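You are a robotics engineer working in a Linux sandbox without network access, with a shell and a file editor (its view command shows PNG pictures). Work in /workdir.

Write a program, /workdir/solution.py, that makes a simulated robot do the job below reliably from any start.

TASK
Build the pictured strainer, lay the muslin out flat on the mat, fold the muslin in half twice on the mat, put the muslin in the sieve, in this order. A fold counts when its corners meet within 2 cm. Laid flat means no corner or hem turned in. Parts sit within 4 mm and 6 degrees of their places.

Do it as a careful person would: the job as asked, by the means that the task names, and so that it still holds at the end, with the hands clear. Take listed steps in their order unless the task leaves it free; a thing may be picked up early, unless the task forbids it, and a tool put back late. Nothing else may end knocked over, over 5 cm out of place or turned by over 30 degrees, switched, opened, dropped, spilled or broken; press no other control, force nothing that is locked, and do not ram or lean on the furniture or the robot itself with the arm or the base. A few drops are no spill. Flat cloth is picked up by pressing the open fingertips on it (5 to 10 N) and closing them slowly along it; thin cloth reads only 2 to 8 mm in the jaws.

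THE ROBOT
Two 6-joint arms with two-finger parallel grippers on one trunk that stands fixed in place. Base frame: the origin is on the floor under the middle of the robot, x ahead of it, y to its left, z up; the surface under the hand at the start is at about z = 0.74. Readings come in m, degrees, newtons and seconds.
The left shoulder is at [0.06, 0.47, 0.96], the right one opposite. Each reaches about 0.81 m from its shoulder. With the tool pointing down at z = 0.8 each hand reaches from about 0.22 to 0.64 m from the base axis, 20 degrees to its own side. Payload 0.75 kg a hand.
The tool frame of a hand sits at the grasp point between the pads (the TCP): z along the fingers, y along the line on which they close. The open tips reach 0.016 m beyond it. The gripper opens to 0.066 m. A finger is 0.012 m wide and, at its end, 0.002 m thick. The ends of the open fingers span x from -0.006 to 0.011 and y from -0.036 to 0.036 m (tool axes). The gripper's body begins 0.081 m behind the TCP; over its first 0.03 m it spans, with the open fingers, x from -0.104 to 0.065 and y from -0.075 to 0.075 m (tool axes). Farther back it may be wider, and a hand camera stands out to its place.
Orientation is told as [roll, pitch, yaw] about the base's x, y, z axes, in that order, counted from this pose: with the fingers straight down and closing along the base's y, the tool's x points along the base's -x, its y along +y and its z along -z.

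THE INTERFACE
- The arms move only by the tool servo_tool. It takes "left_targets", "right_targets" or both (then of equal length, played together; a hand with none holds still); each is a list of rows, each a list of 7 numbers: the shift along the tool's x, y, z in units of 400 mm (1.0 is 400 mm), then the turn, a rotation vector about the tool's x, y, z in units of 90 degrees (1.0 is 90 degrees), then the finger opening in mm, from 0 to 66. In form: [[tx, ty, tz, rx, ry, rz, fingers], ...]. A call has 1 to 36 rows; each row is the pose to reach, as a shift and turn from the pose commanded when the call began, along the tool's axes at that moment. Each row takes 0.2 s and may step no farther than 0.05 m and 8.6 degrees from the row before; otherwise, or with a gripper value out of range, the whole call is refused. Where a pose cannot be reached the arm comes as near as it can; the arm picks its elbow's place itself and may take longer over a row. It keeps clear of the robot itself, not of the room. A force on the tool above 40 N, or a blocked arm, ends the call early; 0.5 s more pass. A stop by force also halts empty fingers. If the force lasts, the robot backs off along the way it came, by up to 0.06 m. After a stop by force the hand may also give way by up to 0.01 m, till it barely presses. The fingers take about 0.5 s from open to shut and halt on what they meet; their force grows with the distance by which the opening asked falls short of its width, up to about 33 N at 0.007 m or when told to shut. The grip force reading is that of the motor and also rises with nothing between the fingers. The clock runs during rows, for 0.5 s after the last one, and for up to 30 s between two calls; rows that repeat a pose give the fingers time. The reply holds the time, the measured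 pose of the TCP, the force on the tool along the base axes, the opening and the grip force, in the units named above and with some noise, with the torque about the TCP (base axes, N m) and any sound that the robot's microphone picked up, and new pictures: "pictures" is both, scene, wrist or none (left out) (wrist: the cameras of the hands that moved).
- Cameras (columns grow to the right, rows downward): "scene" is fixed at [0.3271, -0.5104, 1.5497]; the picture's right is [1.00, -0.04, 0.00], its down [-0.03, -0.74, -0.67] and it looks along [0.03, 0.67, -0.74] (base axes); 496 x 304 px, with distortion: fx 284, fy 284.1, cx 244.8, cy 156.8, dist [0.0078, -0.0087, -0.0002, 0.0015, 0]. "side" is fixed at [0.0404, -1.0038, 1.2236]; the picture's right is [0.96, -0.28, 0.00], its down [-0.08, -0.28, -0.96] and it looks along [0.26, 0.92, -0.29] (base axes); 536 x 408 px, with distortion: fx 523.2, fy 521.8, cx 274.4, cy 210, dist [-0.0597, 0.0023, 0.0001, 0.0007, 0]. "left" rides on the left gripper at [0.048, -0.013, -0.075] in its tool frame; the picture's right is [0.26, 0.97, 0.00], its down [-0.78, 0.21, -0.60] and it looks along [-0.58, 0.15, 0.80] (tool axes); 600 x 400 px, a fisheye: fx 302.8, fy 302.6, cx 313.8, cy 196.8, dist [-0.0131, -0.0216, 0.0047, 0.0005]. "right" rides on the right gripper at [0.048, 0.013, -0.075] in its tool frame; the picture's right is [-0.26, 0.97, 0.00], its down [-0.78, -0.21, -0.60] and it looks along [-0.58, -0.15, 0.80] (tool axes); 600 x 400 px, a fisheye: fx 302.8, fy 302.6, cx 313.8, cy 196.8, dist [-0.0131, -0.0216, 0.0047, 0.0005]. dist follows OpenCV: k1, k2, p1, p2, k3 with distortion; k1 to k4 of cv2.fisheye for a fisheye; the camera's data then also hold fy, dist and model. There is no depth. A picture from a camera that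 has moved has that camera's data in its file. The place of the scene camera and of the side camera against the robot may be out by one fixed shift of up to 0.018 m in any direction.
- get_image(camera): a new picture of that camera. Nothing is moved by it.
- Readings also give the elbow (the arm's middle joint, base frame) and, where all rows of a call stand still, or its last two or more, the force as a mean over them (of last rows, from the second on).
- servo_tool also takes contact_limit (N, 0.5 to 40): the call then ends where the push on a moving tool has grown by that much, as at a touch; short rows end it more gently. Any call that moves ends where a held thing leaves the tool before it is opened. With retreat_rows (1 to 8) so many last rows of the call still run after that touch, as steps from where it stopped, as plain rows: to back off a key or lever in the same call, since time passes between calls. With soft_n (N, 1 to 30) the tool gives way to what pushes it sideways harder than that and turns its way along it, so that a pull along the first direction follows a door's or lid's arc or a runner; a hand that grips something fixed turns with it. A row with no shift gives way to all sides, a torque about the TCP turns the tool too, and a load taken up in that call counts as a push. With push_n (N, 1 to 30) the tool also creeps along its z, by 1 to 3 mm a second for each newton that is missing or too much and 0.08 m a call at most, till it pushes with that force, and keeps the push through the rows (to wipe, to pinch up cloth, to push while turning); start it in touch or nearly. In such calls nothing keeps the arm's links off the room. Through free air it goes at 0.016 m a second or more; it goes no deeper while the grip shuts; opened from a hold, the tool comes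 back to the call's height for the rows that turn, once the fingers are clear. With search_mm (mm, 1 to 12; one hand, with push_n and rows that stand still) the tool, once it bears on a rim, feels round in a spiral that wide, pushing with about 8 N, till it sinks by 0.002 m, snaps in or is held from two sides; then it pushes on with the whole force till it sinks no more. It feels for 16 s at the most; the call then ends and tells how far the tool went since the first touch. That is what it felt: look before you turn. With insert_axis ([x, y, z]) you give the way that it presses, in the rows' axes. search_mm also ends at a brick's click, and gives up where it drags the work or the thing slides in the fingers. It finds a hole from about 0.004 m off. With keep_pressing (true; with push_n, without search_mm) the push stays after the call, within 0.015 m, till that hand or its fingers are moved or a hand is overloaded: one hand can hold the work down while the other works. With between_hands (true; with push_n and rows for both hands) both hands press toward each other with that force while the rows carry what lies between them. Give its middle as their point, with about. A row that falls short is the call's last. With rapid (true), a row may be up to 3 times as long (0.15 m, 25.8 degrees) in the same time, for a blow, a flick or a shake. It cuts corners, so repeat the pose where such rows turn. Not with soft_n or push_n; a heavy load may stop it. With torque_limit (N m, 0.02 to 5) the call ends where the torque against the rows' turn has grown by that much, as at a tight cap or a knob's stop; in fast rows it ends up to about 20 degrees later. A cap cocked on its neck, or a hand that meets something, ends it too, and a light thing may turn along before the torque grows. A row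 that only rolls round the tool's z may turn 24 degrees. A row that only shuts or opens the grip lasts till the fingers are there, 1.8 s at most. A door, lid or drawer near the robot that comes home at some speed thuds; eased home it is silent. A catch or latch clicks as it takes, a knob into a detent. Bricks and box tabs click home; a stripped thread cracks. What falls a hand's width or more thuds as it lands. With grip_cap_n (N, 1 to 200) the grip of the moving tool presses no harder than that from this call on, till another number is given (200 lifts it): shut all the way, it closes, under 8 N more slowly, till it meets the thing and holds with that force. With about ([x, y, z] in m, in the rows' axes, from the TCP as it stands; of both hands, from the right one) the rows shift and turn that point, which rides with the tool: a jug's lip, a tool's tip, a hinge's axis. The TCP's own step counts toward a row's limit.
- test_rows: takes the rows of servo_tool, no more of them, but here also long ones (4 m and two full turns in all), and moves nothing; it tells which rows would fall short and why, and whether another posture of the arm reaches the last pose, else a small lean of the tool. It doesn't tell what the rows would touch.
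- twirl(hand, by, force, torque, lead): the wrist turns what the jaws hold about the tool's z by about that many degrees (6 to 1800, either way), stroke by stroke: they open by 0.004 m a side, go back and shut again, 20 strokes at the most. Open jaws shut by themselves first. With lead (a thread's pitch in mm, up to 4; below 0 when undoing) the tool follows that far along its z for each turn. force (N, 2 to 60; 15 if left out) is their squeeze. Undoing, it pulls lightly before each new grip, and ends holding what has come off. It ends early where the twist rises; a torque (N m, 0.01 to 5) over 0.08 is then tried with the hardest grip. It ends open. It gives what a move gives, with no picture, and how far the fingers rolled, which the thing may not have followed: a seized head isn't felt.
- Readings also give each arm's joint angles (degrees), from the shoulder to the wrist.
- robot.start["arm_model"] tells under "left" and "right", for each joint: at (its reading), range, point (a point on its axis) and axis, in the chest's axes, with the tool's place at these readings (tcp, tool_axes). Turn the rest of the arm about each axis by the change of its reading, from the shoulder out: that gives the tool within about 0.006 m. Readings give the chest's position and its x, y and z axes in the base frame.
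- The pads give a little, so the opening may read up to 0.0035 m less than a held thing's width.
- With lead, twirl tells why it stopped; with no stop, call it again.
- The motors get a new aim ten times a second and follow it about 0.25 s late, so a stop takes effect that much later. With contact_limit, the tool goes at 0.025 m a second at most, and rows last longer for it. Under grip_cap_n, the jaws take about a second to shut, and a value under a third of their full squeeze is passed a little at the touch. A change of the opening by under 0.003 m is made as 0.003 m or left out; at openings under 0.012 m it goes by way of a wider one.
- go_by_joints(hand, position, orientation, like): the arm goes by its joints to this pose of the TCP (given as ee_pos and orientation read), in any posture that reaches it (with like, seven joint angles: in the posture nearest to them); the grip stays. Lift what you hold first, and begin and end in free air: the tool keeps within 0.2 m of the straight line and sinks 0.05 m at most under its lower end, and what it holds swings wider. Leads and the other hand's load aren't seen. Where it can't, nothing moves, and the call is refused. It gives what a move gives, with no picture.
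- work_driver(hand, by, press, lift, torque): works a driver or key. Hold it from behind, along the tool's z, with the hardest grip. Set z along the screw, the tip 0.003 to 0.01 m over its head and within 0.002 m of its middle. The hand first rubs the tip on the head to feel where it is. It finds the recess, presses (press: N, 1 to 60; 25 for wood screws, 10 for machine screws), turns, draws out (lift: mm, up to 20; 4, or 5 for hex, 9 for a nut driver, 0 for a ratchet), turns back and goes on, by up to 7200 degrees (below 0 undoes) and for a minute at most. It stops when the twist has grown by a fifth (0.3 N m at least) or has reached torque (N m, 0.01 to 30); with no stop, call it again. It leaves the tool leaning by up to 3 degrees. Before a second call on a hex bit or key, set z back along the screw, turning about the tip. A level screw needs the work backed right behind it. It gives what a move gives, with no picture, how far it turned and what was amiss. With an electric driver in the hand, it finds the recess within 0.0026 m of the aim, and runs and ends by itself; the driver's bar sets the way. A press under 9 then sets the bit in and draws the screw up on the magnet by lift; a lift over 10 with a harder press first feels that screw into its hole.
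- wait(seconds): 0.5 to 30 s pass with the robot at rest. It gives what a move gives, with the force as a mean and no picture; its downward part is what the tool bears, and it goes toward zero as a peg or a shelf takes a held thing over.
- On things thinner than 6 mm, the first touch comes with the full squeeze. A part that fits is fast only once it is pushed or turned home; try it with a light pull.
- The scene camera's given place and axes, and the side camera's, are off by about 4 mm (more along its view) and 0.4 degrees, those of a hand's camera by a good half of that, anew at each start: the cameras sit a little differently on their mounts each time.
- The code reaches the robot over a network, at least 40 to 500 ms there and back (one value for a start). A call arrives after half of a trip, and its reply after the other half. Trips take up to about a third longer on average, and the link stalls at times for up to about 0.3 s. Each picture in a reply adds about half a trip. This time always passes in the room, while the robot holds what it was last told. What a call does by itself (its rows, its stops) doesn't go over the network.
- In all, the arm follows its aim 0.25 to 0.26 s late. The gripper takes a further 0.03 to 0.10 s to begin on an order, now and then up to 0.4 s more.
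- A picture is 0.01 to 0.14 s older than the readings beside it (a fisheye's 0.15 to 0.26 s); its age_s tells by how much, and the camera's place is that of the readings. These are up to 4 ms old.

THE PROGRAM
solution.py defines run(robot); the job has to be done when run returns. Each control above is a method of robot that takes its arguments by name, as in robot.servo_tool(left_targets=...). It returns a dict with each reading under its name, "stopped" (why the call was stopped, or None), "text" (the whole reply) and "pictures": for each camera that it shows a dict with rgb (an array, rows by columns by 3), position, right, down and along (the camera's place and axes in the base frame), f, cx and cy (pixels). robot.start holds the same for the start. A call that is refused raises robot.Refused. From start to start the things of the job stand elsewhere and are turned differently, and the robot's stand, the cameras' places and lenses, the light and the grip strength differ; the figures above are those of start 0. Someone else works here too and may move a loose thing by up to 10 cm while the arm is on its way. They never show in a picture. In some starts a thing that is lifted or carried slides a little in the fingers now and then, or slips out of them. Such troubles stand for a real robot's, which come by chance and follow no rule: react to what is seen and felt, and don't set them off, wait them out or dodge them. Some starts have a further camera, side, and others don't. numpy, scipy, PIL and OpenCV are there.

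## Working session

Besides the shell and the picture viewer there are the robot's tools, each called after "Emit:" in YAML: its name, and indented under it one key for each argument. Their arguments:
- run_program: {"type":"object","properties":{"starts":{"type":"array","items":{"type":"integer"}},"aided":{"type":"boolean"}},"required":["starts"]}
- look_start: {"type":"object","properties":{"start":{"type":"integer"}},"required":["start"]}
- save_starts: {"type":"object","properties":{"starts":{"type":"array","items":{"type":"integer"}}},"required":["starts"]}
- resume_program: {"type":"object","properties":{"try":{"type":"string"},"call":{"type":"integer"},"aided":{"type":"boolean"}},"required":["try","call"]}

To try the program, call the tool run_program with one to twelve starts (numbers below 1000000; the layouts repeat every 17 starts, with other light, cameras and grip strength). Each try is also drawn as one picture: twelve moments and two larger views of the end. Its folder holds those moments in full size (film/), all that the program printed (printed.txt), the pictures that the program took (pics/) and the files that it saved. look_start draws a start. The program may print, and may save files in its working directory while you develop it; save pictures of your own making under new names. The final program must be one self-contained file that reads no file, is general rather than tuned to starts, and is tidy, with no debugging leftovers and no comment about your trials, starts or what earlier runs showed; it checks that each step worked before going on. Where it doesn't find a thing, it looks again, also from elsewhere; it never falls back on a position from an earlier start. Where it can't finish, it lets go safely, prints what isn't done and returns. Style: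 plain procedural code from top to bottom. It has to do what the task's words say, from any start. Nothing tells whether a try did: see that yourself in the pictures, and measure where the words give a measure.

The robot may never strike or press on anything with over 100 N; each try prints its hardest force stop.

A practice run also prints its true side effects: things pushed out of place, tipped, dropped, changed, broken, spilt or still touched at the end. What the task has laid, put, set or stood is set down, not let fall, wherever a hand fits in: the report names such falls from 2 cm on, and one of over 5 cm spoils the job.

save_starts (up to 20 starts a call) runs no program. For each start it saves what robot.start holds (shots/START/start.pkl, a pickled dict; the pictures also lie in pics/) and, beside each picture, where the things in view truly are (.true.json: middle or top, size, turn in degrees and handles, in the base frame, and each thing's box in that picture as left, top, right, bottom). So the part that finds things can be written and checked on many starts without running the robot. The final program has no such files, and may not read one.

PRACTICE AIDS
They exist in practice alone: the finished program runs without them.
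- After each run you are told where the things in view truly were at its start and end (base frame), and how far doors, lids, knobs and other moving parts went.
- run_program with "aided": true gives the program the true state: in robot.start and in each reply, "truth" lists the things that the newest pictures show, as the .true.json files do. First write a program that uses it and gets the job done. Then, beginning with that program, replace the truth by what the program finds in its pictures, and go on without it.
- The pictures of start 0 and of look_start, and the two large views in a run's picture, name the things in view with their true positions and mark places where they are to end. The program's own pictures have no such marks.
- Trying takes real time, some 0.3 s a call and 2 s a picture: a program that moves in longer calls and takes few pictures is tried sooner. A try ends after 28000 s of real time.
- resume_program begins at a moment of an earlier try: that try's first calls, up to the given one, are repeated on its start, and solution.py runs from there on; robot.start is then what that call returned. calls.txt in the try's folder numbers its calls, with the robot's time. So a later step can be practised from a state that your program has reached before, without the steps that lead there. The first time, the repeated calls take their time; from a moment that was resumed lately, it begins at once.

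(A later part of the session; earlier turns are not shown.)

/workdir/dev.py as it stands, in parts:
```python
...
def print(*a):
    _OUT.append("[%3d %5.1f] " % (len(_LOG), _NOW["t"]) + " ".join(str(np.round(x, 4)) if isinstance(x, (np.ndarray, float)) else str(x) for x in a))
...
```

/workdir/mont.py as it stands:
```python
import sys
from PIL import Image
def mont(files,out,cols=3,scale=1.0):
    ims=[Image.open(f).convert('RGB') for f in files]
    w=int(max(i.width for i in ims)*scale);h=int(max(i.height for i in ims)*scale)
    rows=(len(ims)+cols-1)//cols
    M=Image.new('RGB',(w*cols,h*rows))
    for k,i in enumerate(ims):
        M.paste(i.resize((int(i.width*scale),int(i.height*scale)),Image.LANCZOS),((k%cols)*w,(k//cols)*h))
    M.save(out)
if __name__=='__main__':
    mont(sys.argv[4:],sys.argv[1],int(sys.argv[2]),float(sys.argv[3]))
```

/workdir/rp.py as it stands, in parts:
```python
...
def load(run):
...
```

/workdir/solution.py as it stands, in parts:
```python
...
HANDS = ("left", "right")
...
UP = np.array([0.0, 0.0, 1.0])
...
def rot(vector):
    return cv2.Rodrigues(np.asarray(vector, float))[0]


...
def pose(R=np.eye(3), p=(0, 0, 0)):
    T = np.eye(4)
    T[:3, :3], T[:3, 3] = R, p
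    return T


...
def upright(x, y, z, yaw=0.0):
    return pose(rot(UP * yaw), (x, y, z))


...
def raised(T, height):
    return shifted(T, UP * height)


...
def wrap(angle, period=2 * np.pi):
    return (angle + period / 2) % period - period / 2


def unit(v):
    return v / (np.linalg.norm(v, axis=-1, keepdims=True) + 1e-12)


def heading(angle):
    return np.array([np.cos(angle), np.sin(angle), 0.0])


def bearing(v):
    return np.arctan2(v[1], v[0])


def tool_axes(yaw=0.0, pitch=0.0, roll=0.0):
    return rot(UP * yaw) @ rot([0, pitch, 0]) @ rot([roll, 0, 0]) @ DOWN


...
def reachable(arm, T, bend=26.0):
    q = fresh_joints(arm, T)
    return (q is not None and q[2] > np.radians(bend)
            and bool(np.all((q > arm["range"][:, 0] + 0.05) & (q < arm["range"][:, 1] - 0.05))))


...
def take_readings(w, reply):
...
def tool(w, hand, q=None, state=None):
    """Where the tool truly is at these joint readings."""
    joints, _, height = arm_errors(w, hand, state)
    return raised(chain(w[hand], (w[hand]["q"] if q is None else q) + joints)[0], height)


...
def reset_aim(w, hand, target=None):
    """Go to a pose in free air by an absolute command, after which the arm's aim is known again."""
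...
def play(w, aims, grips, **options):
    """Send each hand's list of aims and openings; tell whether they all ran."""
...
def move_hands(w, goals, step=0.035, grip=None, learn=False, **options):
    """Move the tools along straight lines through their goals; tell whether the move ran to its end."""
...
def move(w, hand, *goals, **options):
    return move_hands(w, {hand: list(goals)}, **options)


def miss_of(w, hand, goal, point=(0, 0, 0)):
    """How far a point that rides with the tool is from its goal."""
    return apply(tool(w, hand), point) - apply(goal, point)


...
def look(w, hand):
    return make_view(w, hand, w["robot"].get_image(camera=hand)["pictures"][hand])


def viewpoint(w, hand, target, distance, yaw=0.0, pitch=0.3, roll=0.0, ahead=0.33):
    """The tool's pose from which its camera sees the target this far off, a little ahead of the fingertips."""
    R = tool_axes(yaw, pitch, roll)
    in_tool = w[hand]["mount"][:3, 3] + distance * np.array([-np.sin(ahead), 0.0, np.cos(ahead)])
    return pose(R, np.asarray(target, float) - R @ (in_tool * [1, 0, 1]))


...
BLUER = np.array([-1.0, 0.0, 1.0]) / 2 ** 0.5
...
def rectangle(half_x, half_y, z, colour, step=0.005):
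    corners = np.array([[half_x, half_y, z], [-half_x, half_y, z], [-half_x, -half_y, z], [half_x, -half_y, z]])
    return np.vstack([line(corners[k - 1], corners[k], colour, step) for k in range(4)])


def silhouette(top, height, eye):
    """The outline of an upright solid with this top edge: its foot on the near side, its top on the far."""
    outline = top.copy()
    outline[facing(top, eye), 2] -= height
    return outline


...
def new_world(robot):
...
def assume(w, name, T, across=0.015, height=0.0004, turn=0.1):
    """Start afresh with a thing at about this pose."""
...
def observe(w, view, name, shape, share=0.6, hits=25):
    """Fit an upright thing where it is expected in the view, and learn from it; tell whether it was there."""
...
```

View /workdir/v/a.png

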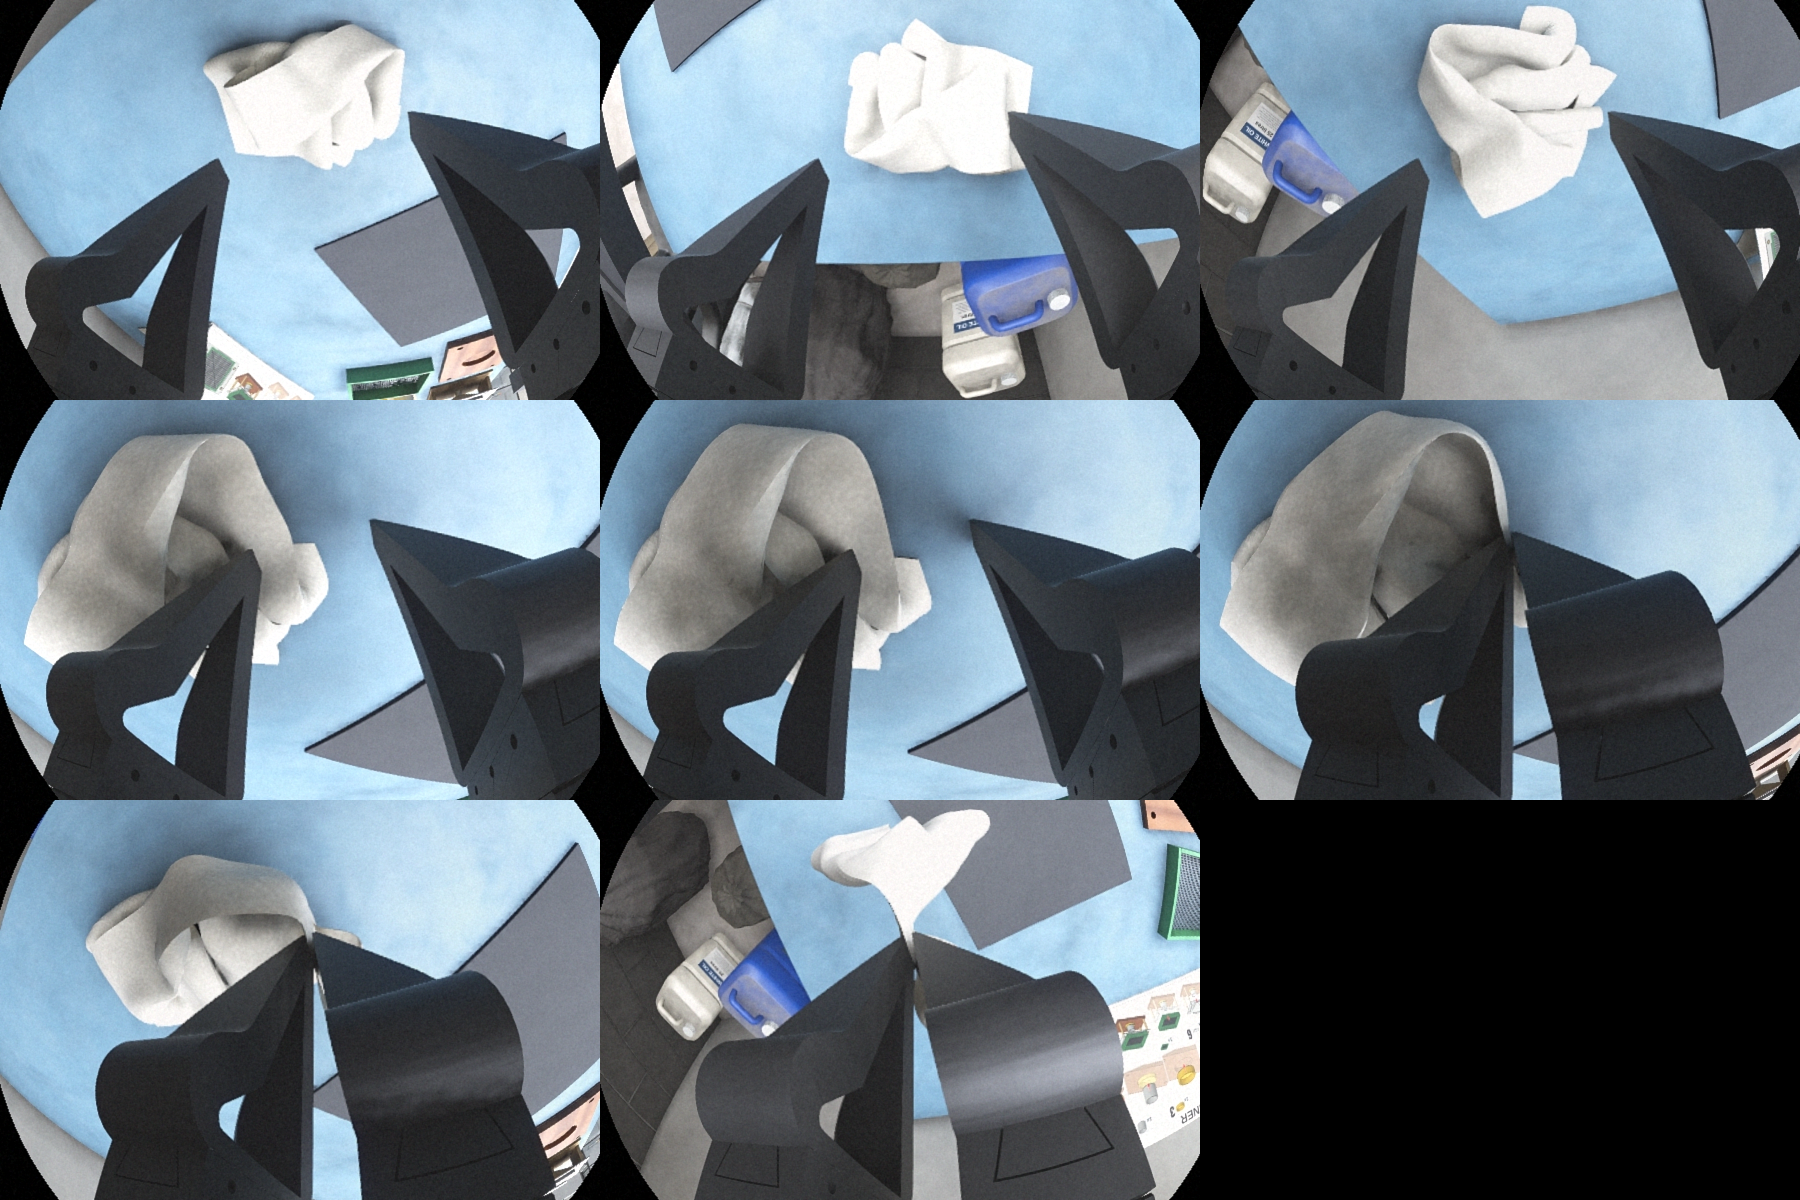

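View /workdir/runs/007_start0/film.png

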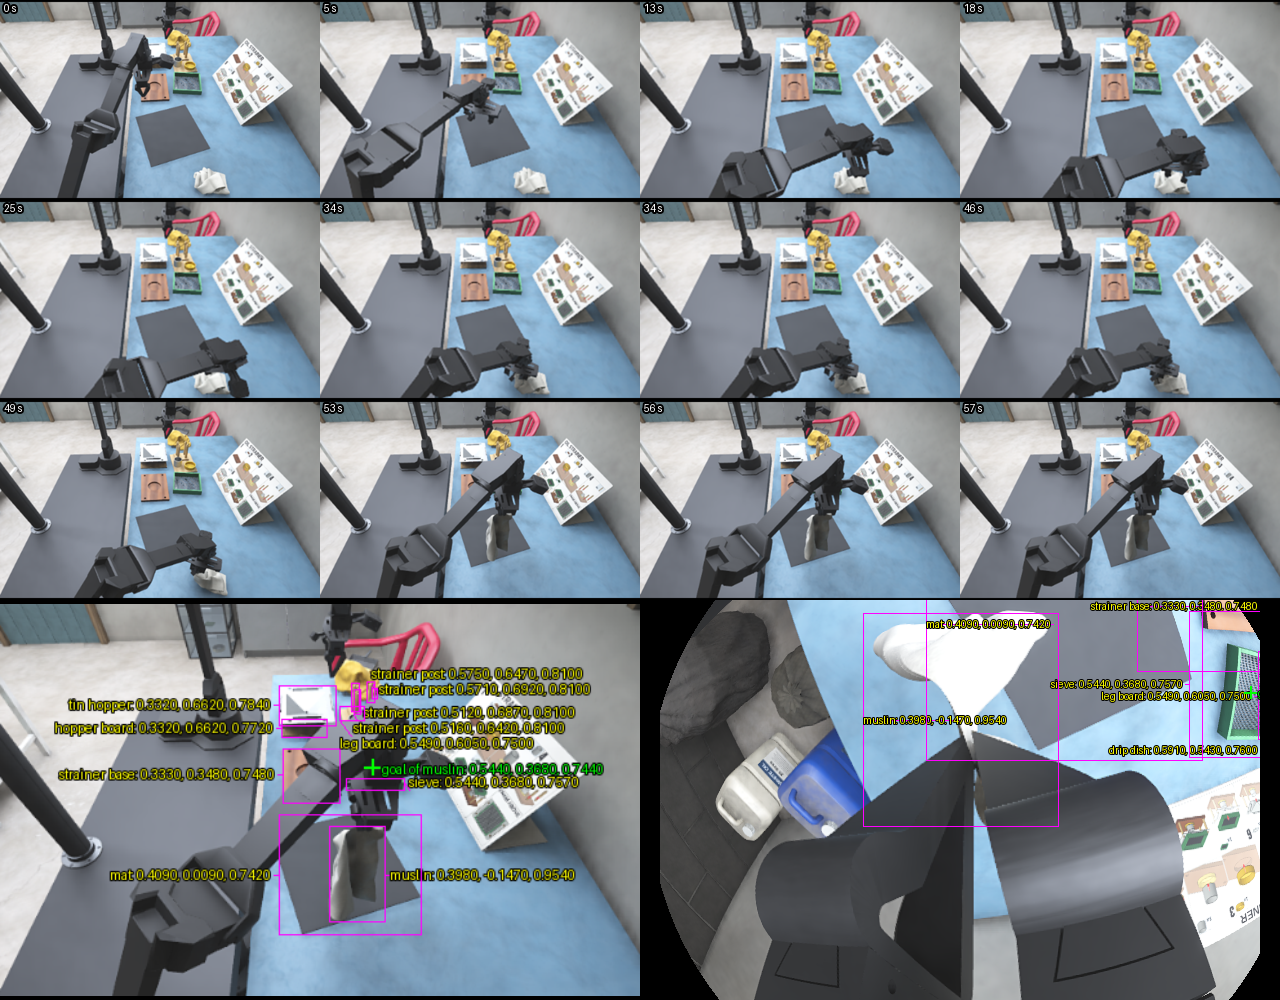

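```bash
cd /workdir && python3 mont.py v/a.png 2 1.7 runs/007_start0/pics/029_side.png runs/007_start0/pics/031_scene.png; python3 - <<'EOF'
import pickle,glob,json
for s in range(0,37):
    d=json.load(open(glob.glob(f'/workdir/shots/{s}/pics/*scene.true.json')[0]))
    for t in d['things']:
        if t['name']=='muslin': print(s,t['centre'],t['own_corners'],t['lies_open'])
EOF
```

```text
0 [0.555, -0.253, 0.754] [[0.544, -0.183, 0.741], [0.49, -0.228, 0.741], [0.584, -0.291, 0.767], [0.629, -0.221, 0.741]] 0.22
1 [0.555, -0.253, 0.754] [[0.544, -0.183, 0.741], [0.49, -0.228, 0.741], [0.584, -0.291, 0.767], [0.629, -0.221, 0.741]] 0.22
2 [0.555, -0.253, 0.754] [[0.544, -0.183, 0.741], [0.49, -0.228, 0.741], [0.584, -0.291, 0.767], [0.629, -0.221, 0.741]] 0.22
3 [0.555, -0.253, 0.754] [[0.544, -0.183, 0.741], [0.49, -0.228, 0.741], [0.584, -0.291, 0.767], [0.629, -0.221, 0.741]] 0.22
4 [0.555, -0.253, 0.754] [[0.544, -0.183, 0.741], [0.49, -0.228, 0.741], [0.584, -0.291, 0.767], [0.629, -0.221, 0.741]] 0.22
5 [0.555, -0.253, 0.754] [[0.544, -0.183, 0.741], [0.49, -0.228, 0.741], [0.584, -0.291, 0.767], [0.629, -0.221, 0.741]] 0.22
6 [0.555, -0.253, 0.754] [[0.544, -0.183, 0.741], [0.49, -0.228, 0.741], [0.584, -0.291, 0.767], [0.629, -0.221, 0.741]] 0.22
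7 [0.555, -0.253, 0.754] [[0.544, -0.183, 0.741], [0.49, -0.228, 0.741], [0.584, -0.291, 0.767], [0.629, -0.221, 0.741]] 0.22
8 [0.555, -0.253, 0.754] [[0.544, -0.183, 0.741], [0.49, -0.228, 0.741], [0.584, -0.291, 0.767], [0.629, -0.221, 0.741]] 0.22
9 [0.555, -0.253, 0.754] [[0.544, -0.183, 0.741], [0.49, -0.228, 0.741], [0.584, -0.291, 0.767], [0.629, -0.221, 0.741]] 0.22
10 [0.555, -0.253, 0.754] [[0.544, -0.183, 0.741], [0.49, -0.228, 0.741], [0.584, -0.291, 0.767], [0.629, -0.221, 0.741]] 0.22
11 [0.555, -0.253, 0.754] [[0.544, -0.183, 0.741], [0.49, -0.228, 0.741], [0.584, -0.291, 0.767], [0.629, -0.221, 0.741]] 0.22
12 [0.555, -0.253, 0.754] [[0.544, -0.183, 0.741], [0.49, -0.228, 0.741], [0.584, -0.291, 0.767], [0.629, -0.221, 0.741]] 0.22
13 [0.555, -0.253, 0.754] [[0.544, -0.183, 0.741], [0.49, -0.228, 0.741], [0.584, -0.291, 0.767], [0.629, -0.221, 0.741]] 0.22
14 [0.555, -0.253, 0.754] [[0.544, -0.183, 0.741], [0.49, -0.228, 0.741], [0.584, -0.291, 0.767], [0.629, -0.221, 0.741]] 0.22
15 [0.555, -0.253, 0.754] [[0.544, -0.183, 0.741], [0.49, -0.228, 0.741], [0.584, -0.291, 0.767], [0.629, -0.221, 0.741]] 0.22
16 [0.555, -0.253, 0.754] [[0.544, -0.183, 0.741], [0.49, -0.228, 0.741], [0.584, -0.291, 0.767], [0.629, -0.221, 0.741]] 0.22
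17 [0.555, -0.253, 0.754] [[0.544, -0.183, 0.741], [0.49, -0.228, 0.741], [0.584, -0.291, 0.767], [0.629, -0.221, 0.741]] 0.22
18 [0.555, -0.253, 0.754] [[0.544, -0.183, 0.741], [0.49, -0.228, 0.741], [0.584, -0.291, 0.767], [0.629, -0.221, 0.741]] 0.22
19 [0.555, -0.253, 0.754] [[0.544, -0.183, 0.741], [0.49, -0.228, 0.741], [0.584, -0.291, 0.767], [0.629, -0.221, 0.741]] 0.22
20 [0.555, -0.253, 0.754] [[0.544, -0.183, 0.741], [0.49, -0.228, 0.741], [0.584, -0.291, 0.767], [0.629, -0.221, 0.741]] 0.22
21 [0.555, -0.253, 0.754] [[0.544, -0.183, 0.741], [0.49, -0.228, 0.741], [0.584, -0.291, 0.767], [0.629, -0.221, 0.741]] 0.22
22 [0.555, -0.253, 0.754] [[0.544, -0.183, 0.741], [0.49, -0.228, 0.741], [0.584, -0.291, 0.767], [0.629, -0.221, 0.741]] 0.22
23 [0.555, -0.253, 0.754] [[0.544, -0.183, 0.741], [0.49, -0.228, 0.741], [0.584, -0.291, 0.767], [0.629, -0.221, 0.741]] 0.22
24 [0.555, -0.253, 0.754] [[0.544, -0.183, 0.741], [0.49, -0.228, 0.741], [0.584, -0.291, 0.767], [0.629, -0.221, 0.741]] 0.22
25 [0.555, -0.253, 0.754] [[0.544, -0.183, 0.741], [0.49, -0.228, 0.741], [0.584, -0.291, 0.767], [0.629, -0.221, 0.741]] 0.22
26 [0.555, -0.253, 0.754] [[0.544, -0.183, 0.741], [0.49, -0.228, 0.741], [0.584, -0.291, 0.767], [0.629, -0.221, 0.741]] 0.22
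27 [0.555, -0.253, 0.754] [[0.544, -0.183, 0.741], [0.49, -0.228, 0.741], [0.584, -0.291, 0.767], [0.629, -0.221, 0.741]] 0.22
28 [0.555, -0.253, 0.754] [[0.544, -0.183, 0.741], [0.49, -0.228, 0.741], [0.584, -0.291, 0.767], [0.629, -0.221, 0.741]] 0.22
29 [0.555, -0.253, 0.754] [[0.544, -0.183, 0.741], [0.49, -0.228, 0.741], [0.584, -0.291, 0.767], [0.629, -0.221, 0.741]] 0.22
30 [0.555, -0.253, 0.754] [[0.544, -0.183, 0.741], [0.49, -0.228, 0.741], [0.584, -0.291, 0.767], [0.629, -0.221, 0.741]] 0.22
31 [0.555, -0.253, 0.754] [[0.544, -0.183, 0.741], [0.49, -0.228, 0.741], [0.584, -0.291, 0.767], [0.629, -0.221, 0.741]] 0.22
32 [0.555, -0.253, 0.754] [[0.544, -0.183, 0.741], [0.49, -0.228, 0.741], [0.584, -0.291, 0.767], [0.629, -0.221, 0.741]] 0.22
33 [0.555, -0.253, 0.754] [[0.544, -0.183, 0.741], [0.49, -0.228, 0.741], [0.584, -0.291, 0.767], [0.629, -0.221, 0.741]] 0.22
34 [0.555, -0.253, 0.754] [[0.544, -0.183, 0.741], [0.49, -0.228, 0.741], [0.584, -0.291, 0.767], [0.629, -0.221, 0.741]] 0.22
35 [0.555, -0.253, 0.754] [[0.544, -0.183, 0.741], [0.49, -0.228, 0.741], [0.584, -0.291, 0.767], [0.629, -0.221, 0.741]] 0.22
36 [0.555, -0.253, 0.754] [[0.544, -0.183, 0.741], [0.49, -0.228, 0.741], [0.584, -0.291, 0.767], [0.629, -0.221, 0.741]] 0.22
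```

View /workdir/v/a.png

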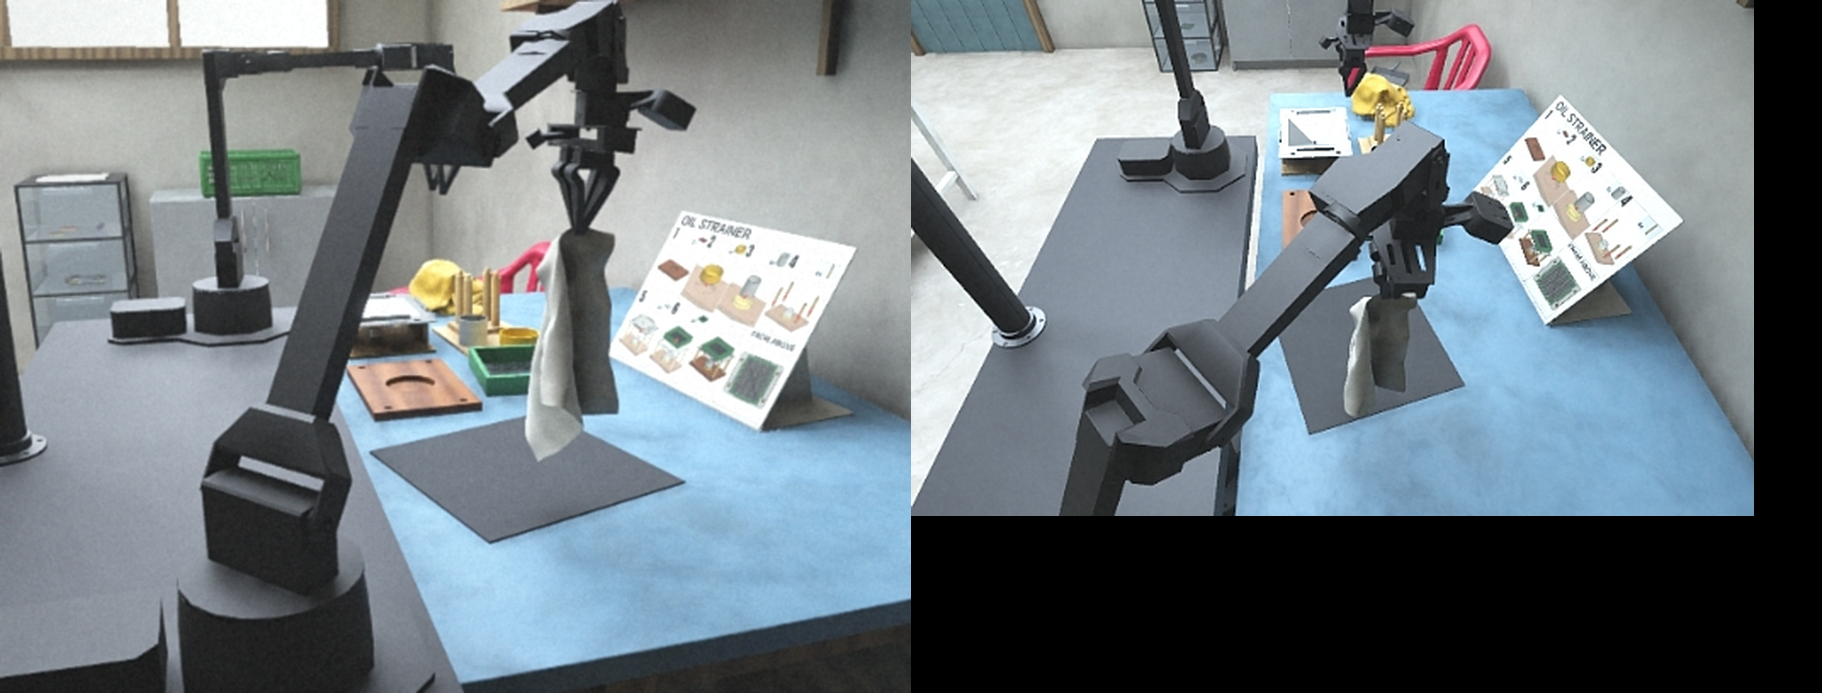

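```bash
cd /workdir && python3 - <<'EOF'
import pickle,glob,json
import numpy as np
L={}
for s in range(0,17):
    T={}
    for f in glob.glob(f'/workdir/shots/{s}/pics/*.true.json'):
        for t in json.load(open(f))['things']:
            if 'centre' in t: T[t['name']]=t
    m,b=T['mat'],T['strainer base']
    L[tuple(m['centre'][:2])]=s
    print(s,'mat',m['centre'][:2],(m['yaw']+45)%90-45,'base',b['centre'][:2],b['yaw']+90,'gap',round(b['centre'][1]-.122-m['centre'][1],3),'sieve',T['sieve']['centre'][:2], 'side' in pickle.load(open(f'shots/{s}/start.pkl','rb'))['pictures'])
print(L)
s=pickle.load(open('shots/0/start.pkl','rb'));print(s['arm_model']['right'])
EOF
python3 -c "import mujoco" ; python3 -c "import numba"; which gcc g++ cc clang
```

```text
0 mat [0.409, 0.009] 16.0 base [0.333, 0.348] 1.0 gap 0.217 sieve [0.544, 0.368] True
1 mat [0.404, 0.049] 3.0 base [0.338, 0.353] 3.0 gap 0.182 sieve [0.57, 0.355] True
2 mat [0.41, 0.046] -19.0 base [0.298, 0.404] -3.0 gap 0.236 sieve [0.535, 0.376] True
3 mat [0.428, 0.028] -7.0 base [0.322, 0.379] -11.0 gap 0.229 sieve [0.553, 0.385] True
4 mat [0.417, 0.051] -11.0 base [0.309, 0.37] 1.0 gap 0.197 sieve [0.535, 0.37] True
5 mat [0.396, 0.011] 13.0 base [0.332, 0.385] 1.0 gap 0.252 sieve [0.532, 0.363] True
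6 mat [0.397, 0.057] 1.0 base [0.317, 0.357] -2.0 gap 0.178 sieve [0.534, 0.366] True
7 mat [0.42, 0.081] 2.0 base [0.304, 0.397] -4.0 gap 0.194 sieve [0.514, 0.369] True
8 mat [0.381, 0.051] 7.0 base [0.311, 0.392] -9.0 gap 0.219 sieve [0.545, 0.365] True
9 mat [0.424, 0.059] -7.0 base [0.334, 0.371] -1.0 gap 0.19 sieve [0.54, 0.351] True
10 mat [0.388, 0.019] -11.0 base [0.316, 0.353] -6.0 gap 0.212 sieve [0.588, 0.359] True
11 mat [0.423, 0.035] 2.0 base [0.317, 0.344] 3.0 gap 0.187 sieve [0.539, 0.364] True
12 mat [0.439, 0.06] 20.0 base [0.32, 0.392] 1.0 gap 0.21 sieve [0.56, 0.37] True
13 mat [0.403, 0.031] -8.0 base [0.315, 0.342] -1.0 gap 0.189 sieve [0.575, 0.348] True
14 mat [0.408, 0.027] 21.0 base [0.327, 0.362] 3.0 gap 0.213 sieve [0.58, 0.375] True
15 mat [0.409, 0.026] 7.0 base [0.298, 0.375] 0.0 gap 0.227 sieve [0.576, 0.348] True
16 mat [0.433, 0.051] -7.0 base [0.327, 0.392] 6.0 gap 0.219 sieve [0.546, 0.359] True
{(0.409, 0.009): 0, (0.404, 0.049): 1, (0.41, 0.046): 2, (0.428, 0.028): 3, (0.417, 0.051): 4, (0.396, 0.011): 5, (0.397, 0.057): 6, (0.42, 0.081): 7, (0.381, 0.051): 8, (0.424, 0.059): 9, (0.388, 0.019): 10, (0.423, 0.035): 11, (0.439, 0.06): 12, (0.403, 0.031): 13, (0.408, 0.027): 14, (0.409, 0.026): 15, (0.433, 0.051): 16}
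{'at': [63.95, 47.85, 0.0, 14.09, 0.04, 118.95, 63.81], 'range': [[-175.0, 175.0], [-104.0, 70.0], [0.0, 0.0], [2.0, 178.0], [-175.0, 175.0], [-105.0, 126.0], [-175.0, 175.0]], 'point': [[0.06, -0.47, -0.0481], [0.06, -0.47, 0.0], [0.06, -0.47, 0.0], [0.1752, -0.2343, 0.1572], [0.2527, -0.0757, 0.2513], [0.2915, 0.0036, 0.2983], [0.2907, 0.0021, 0.1936]], 'axis': [[0.0, 0.0, 1.0], [-0.8984, 0.4391, 0.0], [0.0, 0.0, 0.0], [-0.8984, 0.4391, 0.0], [0.3875, 0.7928, 0.4704], [-0.8986, 0.4388, 0.0007], [-0.0074, -0.0137, -0.9999]], 'slides': [False, False, False, False, False, False, False], 'tcp': [0.2901, 0.0008, 0.0986], 'tool_axes': [[-1.0, -0.0019, 0.0067], [-0.002, 0.9999, -0.0136], [-0.0066, -0.0137, -0.9999]]}Traceback (most recent call last):
  File "<string>", line 1, in <module>
    import numba
ModuleNotFoundError: No module named 'numba'
which: no gcc in (/usr/local/sbin:/usr/local/bin:/usr/sbin:/usr/bin:/sbin:/bin)
which: no g++ in (/usr/local/sbin:/usr/local/bin:/usr/sbin:/usr/bin:/sbin:/bin)
which: no cc in (/usr/local/sbin:/usr/local/bin:/usr/sbin:/usr/bin:/sbin:/bin)
which: no clang in (/usr/local/sbin:/usr/local/bin:/usr/sbin:/usr/bin:/sbin:/bin)
```

```bash
cd /workdir && python3 -c "import mujoco; print(mujoco.__version__)"; python3 -m pip list 2>/dev/null | head -60
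```

```text
3.10.0
```

```bash
cd /workdir && cat > devc.py <<'EOF'

LAYOUT = {(0.409, 0.009): 0, (0.404, 0.049): 1, (0.41, 0.046): 2, (0.428, 0.028): 3, (0.417, 0.051): 4, (0.396, 0.011): 5, (0.397, 0.057): 6, (0.42, 0.081): 7, (0.381, 0.051): 8, (0.424, 0.059): 9, (0.388, 0.019): 10, (0.423, 0.035): 11, (0.439, 0.06): 12, (0.403, 0.031): 13, (0.408, 0.027): 14, (0.409, 0.026): 15, (0.433, 0.051): 16}
rad = np.radians
def truth(w, name):
    return [t for t in w["reply"].get("truth", []) if t["name"] == name and "centre" in t]
MAT_SHAPE = lambda e: silhouette(rectangle(.15, .15, 0, BLUER, .01), .004, e)
def cloth_state(w, tag=""):
    for t in truth(w, "muslin"):
        c = np.array(t["own_corners"]); w["true_corners"] = c
        print("  cloth", tag, t["own_corners"], t.get("lies_open"), t.get("top_z"), np.linalg.norm(c - np.roll(c, -1, 0), axis=1).round(3))
        return c
    print("  cloth", tag, "not in view"); return w["true_corners"]
EOF
cat > t4.py <<'EOF'

TIP = np.array([0.002, 0.0, 0.015])
PARK = {"left": pose(tool_axes(-0.7), [.30, .36, 1.02]), "right": pose(tool_axes(0.7), [.30, -.33, 1.02])}
def at_tip(R, p): return pose(R, np.asarray(p, float) - R @ TIP)
def lean_pose(w, hand, p, yaw, others=()):
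    out = bearing(np.asarray(p) - w[hand]["points"][1])
    yaw = out + wrap(yaw - out, np.pi)
    for lean in np.arange(0, 61, 5):
        R = tool_axes(yaw, -rad(lean))
        if all(reachable(w[hand], at_tip(R, q), 32) for q in [p, *others]): return at_tip(R, p)
    print("no lean", hand, p, yaw); return at_tip(R, p)
def lean_out(w, hand, p, yaw):
    """closing direction roughly kept, leaning radially"""
    out = bearing(np.asarray(p) - w[hand]["points"][1])
    for lean in np.arange(0, 81, 5):
        R = rot(heading(out + np.pi / 2) * -rad(lean)) @ tool_axes(yaw)
        if reachable(w[hand], at_tip(R, p), 32): break
    return at_tip(R, p)
def tool_yaw(T): return np.arctan2(-T[0, 1], T[1, 1])
def pinch(w, G, opening=36, force=6):
    move_hands(w, {h: [raised(G[h], .06), raised(G[h], .012)] for h in G}, grip=opening, learn=True)
    move_hands(w, {h: [raised(G[h], .002)] for h in G}, step=.005)
    for h in G: print('before', h, miss_of(w, h, G[h], TIP) * 1e3)
    play(w, {h: [w[h]['aim']] * 5 for h in G}, {h: [opening] * 5 for h in G}, push_n=force)
    for h in G: print('pressed', h, miss_of(w, h, G[h], TIP) * 1e3, w[h]['force'])
    play(w, {h: [w[h]['aim']] * 6 for h in G}, {h: list(np.linspace(opening, 0, 6))[1:] + [0] for h in G}, push_n=force)
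    for h in G: print('shut', h, miss_of(w, h, G[h], TIP) * 1e3, w[h]['force'], w[h]['opening'])
    move_hands(w, {h: [raised(G[h], .04)] for h in G}, step=.015, pictures="wrist")
    for h in G: print('lifted', h, w[h]['opening'])
    cloth_state(w, "lifted")
def corner_pose(w, hand, c, inward, inset=.014):
    p = np.r_[(c + inward * inset)[:2], 0.745 if c[2] > .7425 else .741]
    return lean_pose(w, hand, p, bearing(inward) - np.pi / 2)
def release(w, hands, back=None):
    play(w, {h: [w[h]['aim']] * 4 for h in hands}, {h: [10, 20, 30, 36] for h in hands})
    move_hands(w, {h: [raised(tool(w, h), .05), PARK[h]] for h in hands}, grip=66, pictures="scene")
def overview(w, hand, p, tag):
    out = bearing(np.asarray(p) - w[hand]["points"][1])
    for pitch in (-10, -20, -30, -40):
        T = viewpoint(w, hand, p, .33, out, rad(pitch), 0, .36)
        if reachable(w[hand], T): break
    move(w, hand, T, grip=66, pictures="wrist"); return cloth_state(w, tag)

def run(robot):
    w = new_world(robot)
    mat = truth(w, "mat")[0]; cl = truth(w, "muslin")[0]; var = LAYOUT[tuple(mat["centre"][:2])]
    for hand in HANDS: reset_aim(w, hand)
    myaw = wrap(rad(mat["yaw"]), np.pi / 2); m = np.array([*mat["centre"][:2], .744])
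    assume(w, "mat", upright(*m, myaw), .0004, .0004, .005)
    def v(h, p, d, yaw, pitch, roll=0, ahead=.33):
        T = viewpoint(w, h, p, d, rad(yaw), rad(pitch), rad(roll), ahead)
        if not reachable(w[h], T): print('skip', yaw, pitch, T[:3, 3]); return
        move(w, h, T); observe(w, look(w, h), "mat", MAT_SHAPE)
    v('right', m, .33, 60, -20); v('right', m, .3, 140, -10, -25); v('right', m + [0, -.05, 0], .3, -10, -5, 30)
    move(w, 'right', PARK['right'])
    v('left', m, .33, -50, -15); v('left', m, .3, -140, -10, 25); v('left', m + [0, .05, 0], .3, 20, -5, -25)
    move(w, 'left', PARK['left'])
    c = np.array(cl["own_corners"]); mid = np.array(cl["centre"]); w["true_corners"] = c
    k = [0, 1, 3, 0, 1, 3][var]; h = 'right'
    G = corner_pose(w, h, c[k], unit((mid - c[k]) * [1, 1, 0]), .008)
    pinch(w, {h: G})
    yaw = tool_yaw(G)
    move(w, h, lean_out(w, h, [.47, -.2, 1.08], yaw), lean_out(w, h, [.42, -.06, 1.09], yaw), pictures="scene"); cloth_state(w, "hang")
    T = viewpoint(w, 'left', [.42, -.06, .87], .3, rad(-56), rad(-55), 0, .3); move(w, 'left', T)
    for turn in (0, 60, 120):
        if turn: move(w, h, tool(w, h) @ pose(rot(UP * rad(60) * (1 if w[h]['q'][5] < 0 or turn == 120 and sense > 0 else -1))))
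        if turn == 60: sense = np.sign(w[h]['q'][5] - q0)
        q0 = w[h]['q'][5]
        take_readings(w, robot.get_image(camera='left') | {k_: v_ for k_, v_ in w['reply'].items() if k_ not in ('pictures', 'truth')}); cloth_state(w, "turn")
    move(w, 'left', PARK['left'])
    # lay it down along y, toward the right arm
    yaw = tool_yaw(tool(w, h))
    pts = [[m[0] - .03, m[1] + .08, 1.07], [m[0] - .03, m[1] + .08, 1.03], [m[0], m[1] - .1, .80], [m[0], m[1] - .17, .765]]
    move(w, h, *[lean_out(w, h, p, yaw) for p in pts], step=.025)
    release(w, [h])
    c = overview(w, 'left', m, "laid 1"); move(w, 'left', PARK['left'])
    # the tail with the left hand
    k = int(np.argmax(c[:, 1])); h = 'left'
    G = corner_pose(w, h, c[k], unit((c.mean(0) - c[k]) * [1, 1, 0]))
    pinch(w, {h: G}); yaw = tool_yaw(G)
    move(w, h, lean_out(w, h, [.42, .05, 1.09], yaw), pictures="scene"); cloth_state(w, "hang")
    T = viewpoint(w, 'right', [.42, .05, .87], .3, rad(56), rad(-55), 0, .3); move(w, 'right', T, pictures="wrist"); cloth_state(w, "hang")
    move(w, 'right', PARK['right'])
    pts = [[m[0] - .03, m[1] - .12, 1.07], [m[0] - .03, m[1] - .12, 1.03], [m[0], m[1] + .06, .80], [m[0], m[1] + .13, .765]]
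    move(w, h, *[lean_out(w, h, p, yaw) for p in pts], step=.025)
    release(w, [h])
    c = overview(w, 'right', m, "laid 2"); move(w, 'right', PARK['right'])
EOF
cat > mk <<'EOF'
#!/bin/bash
cat src/[1-8]*.py devc.py "$@" dev.py > solution.py && python3 -c "import ast;ast.parse(open('solution.py').read())"
EOF
./mk t4.py
```

```text
(no output)
```

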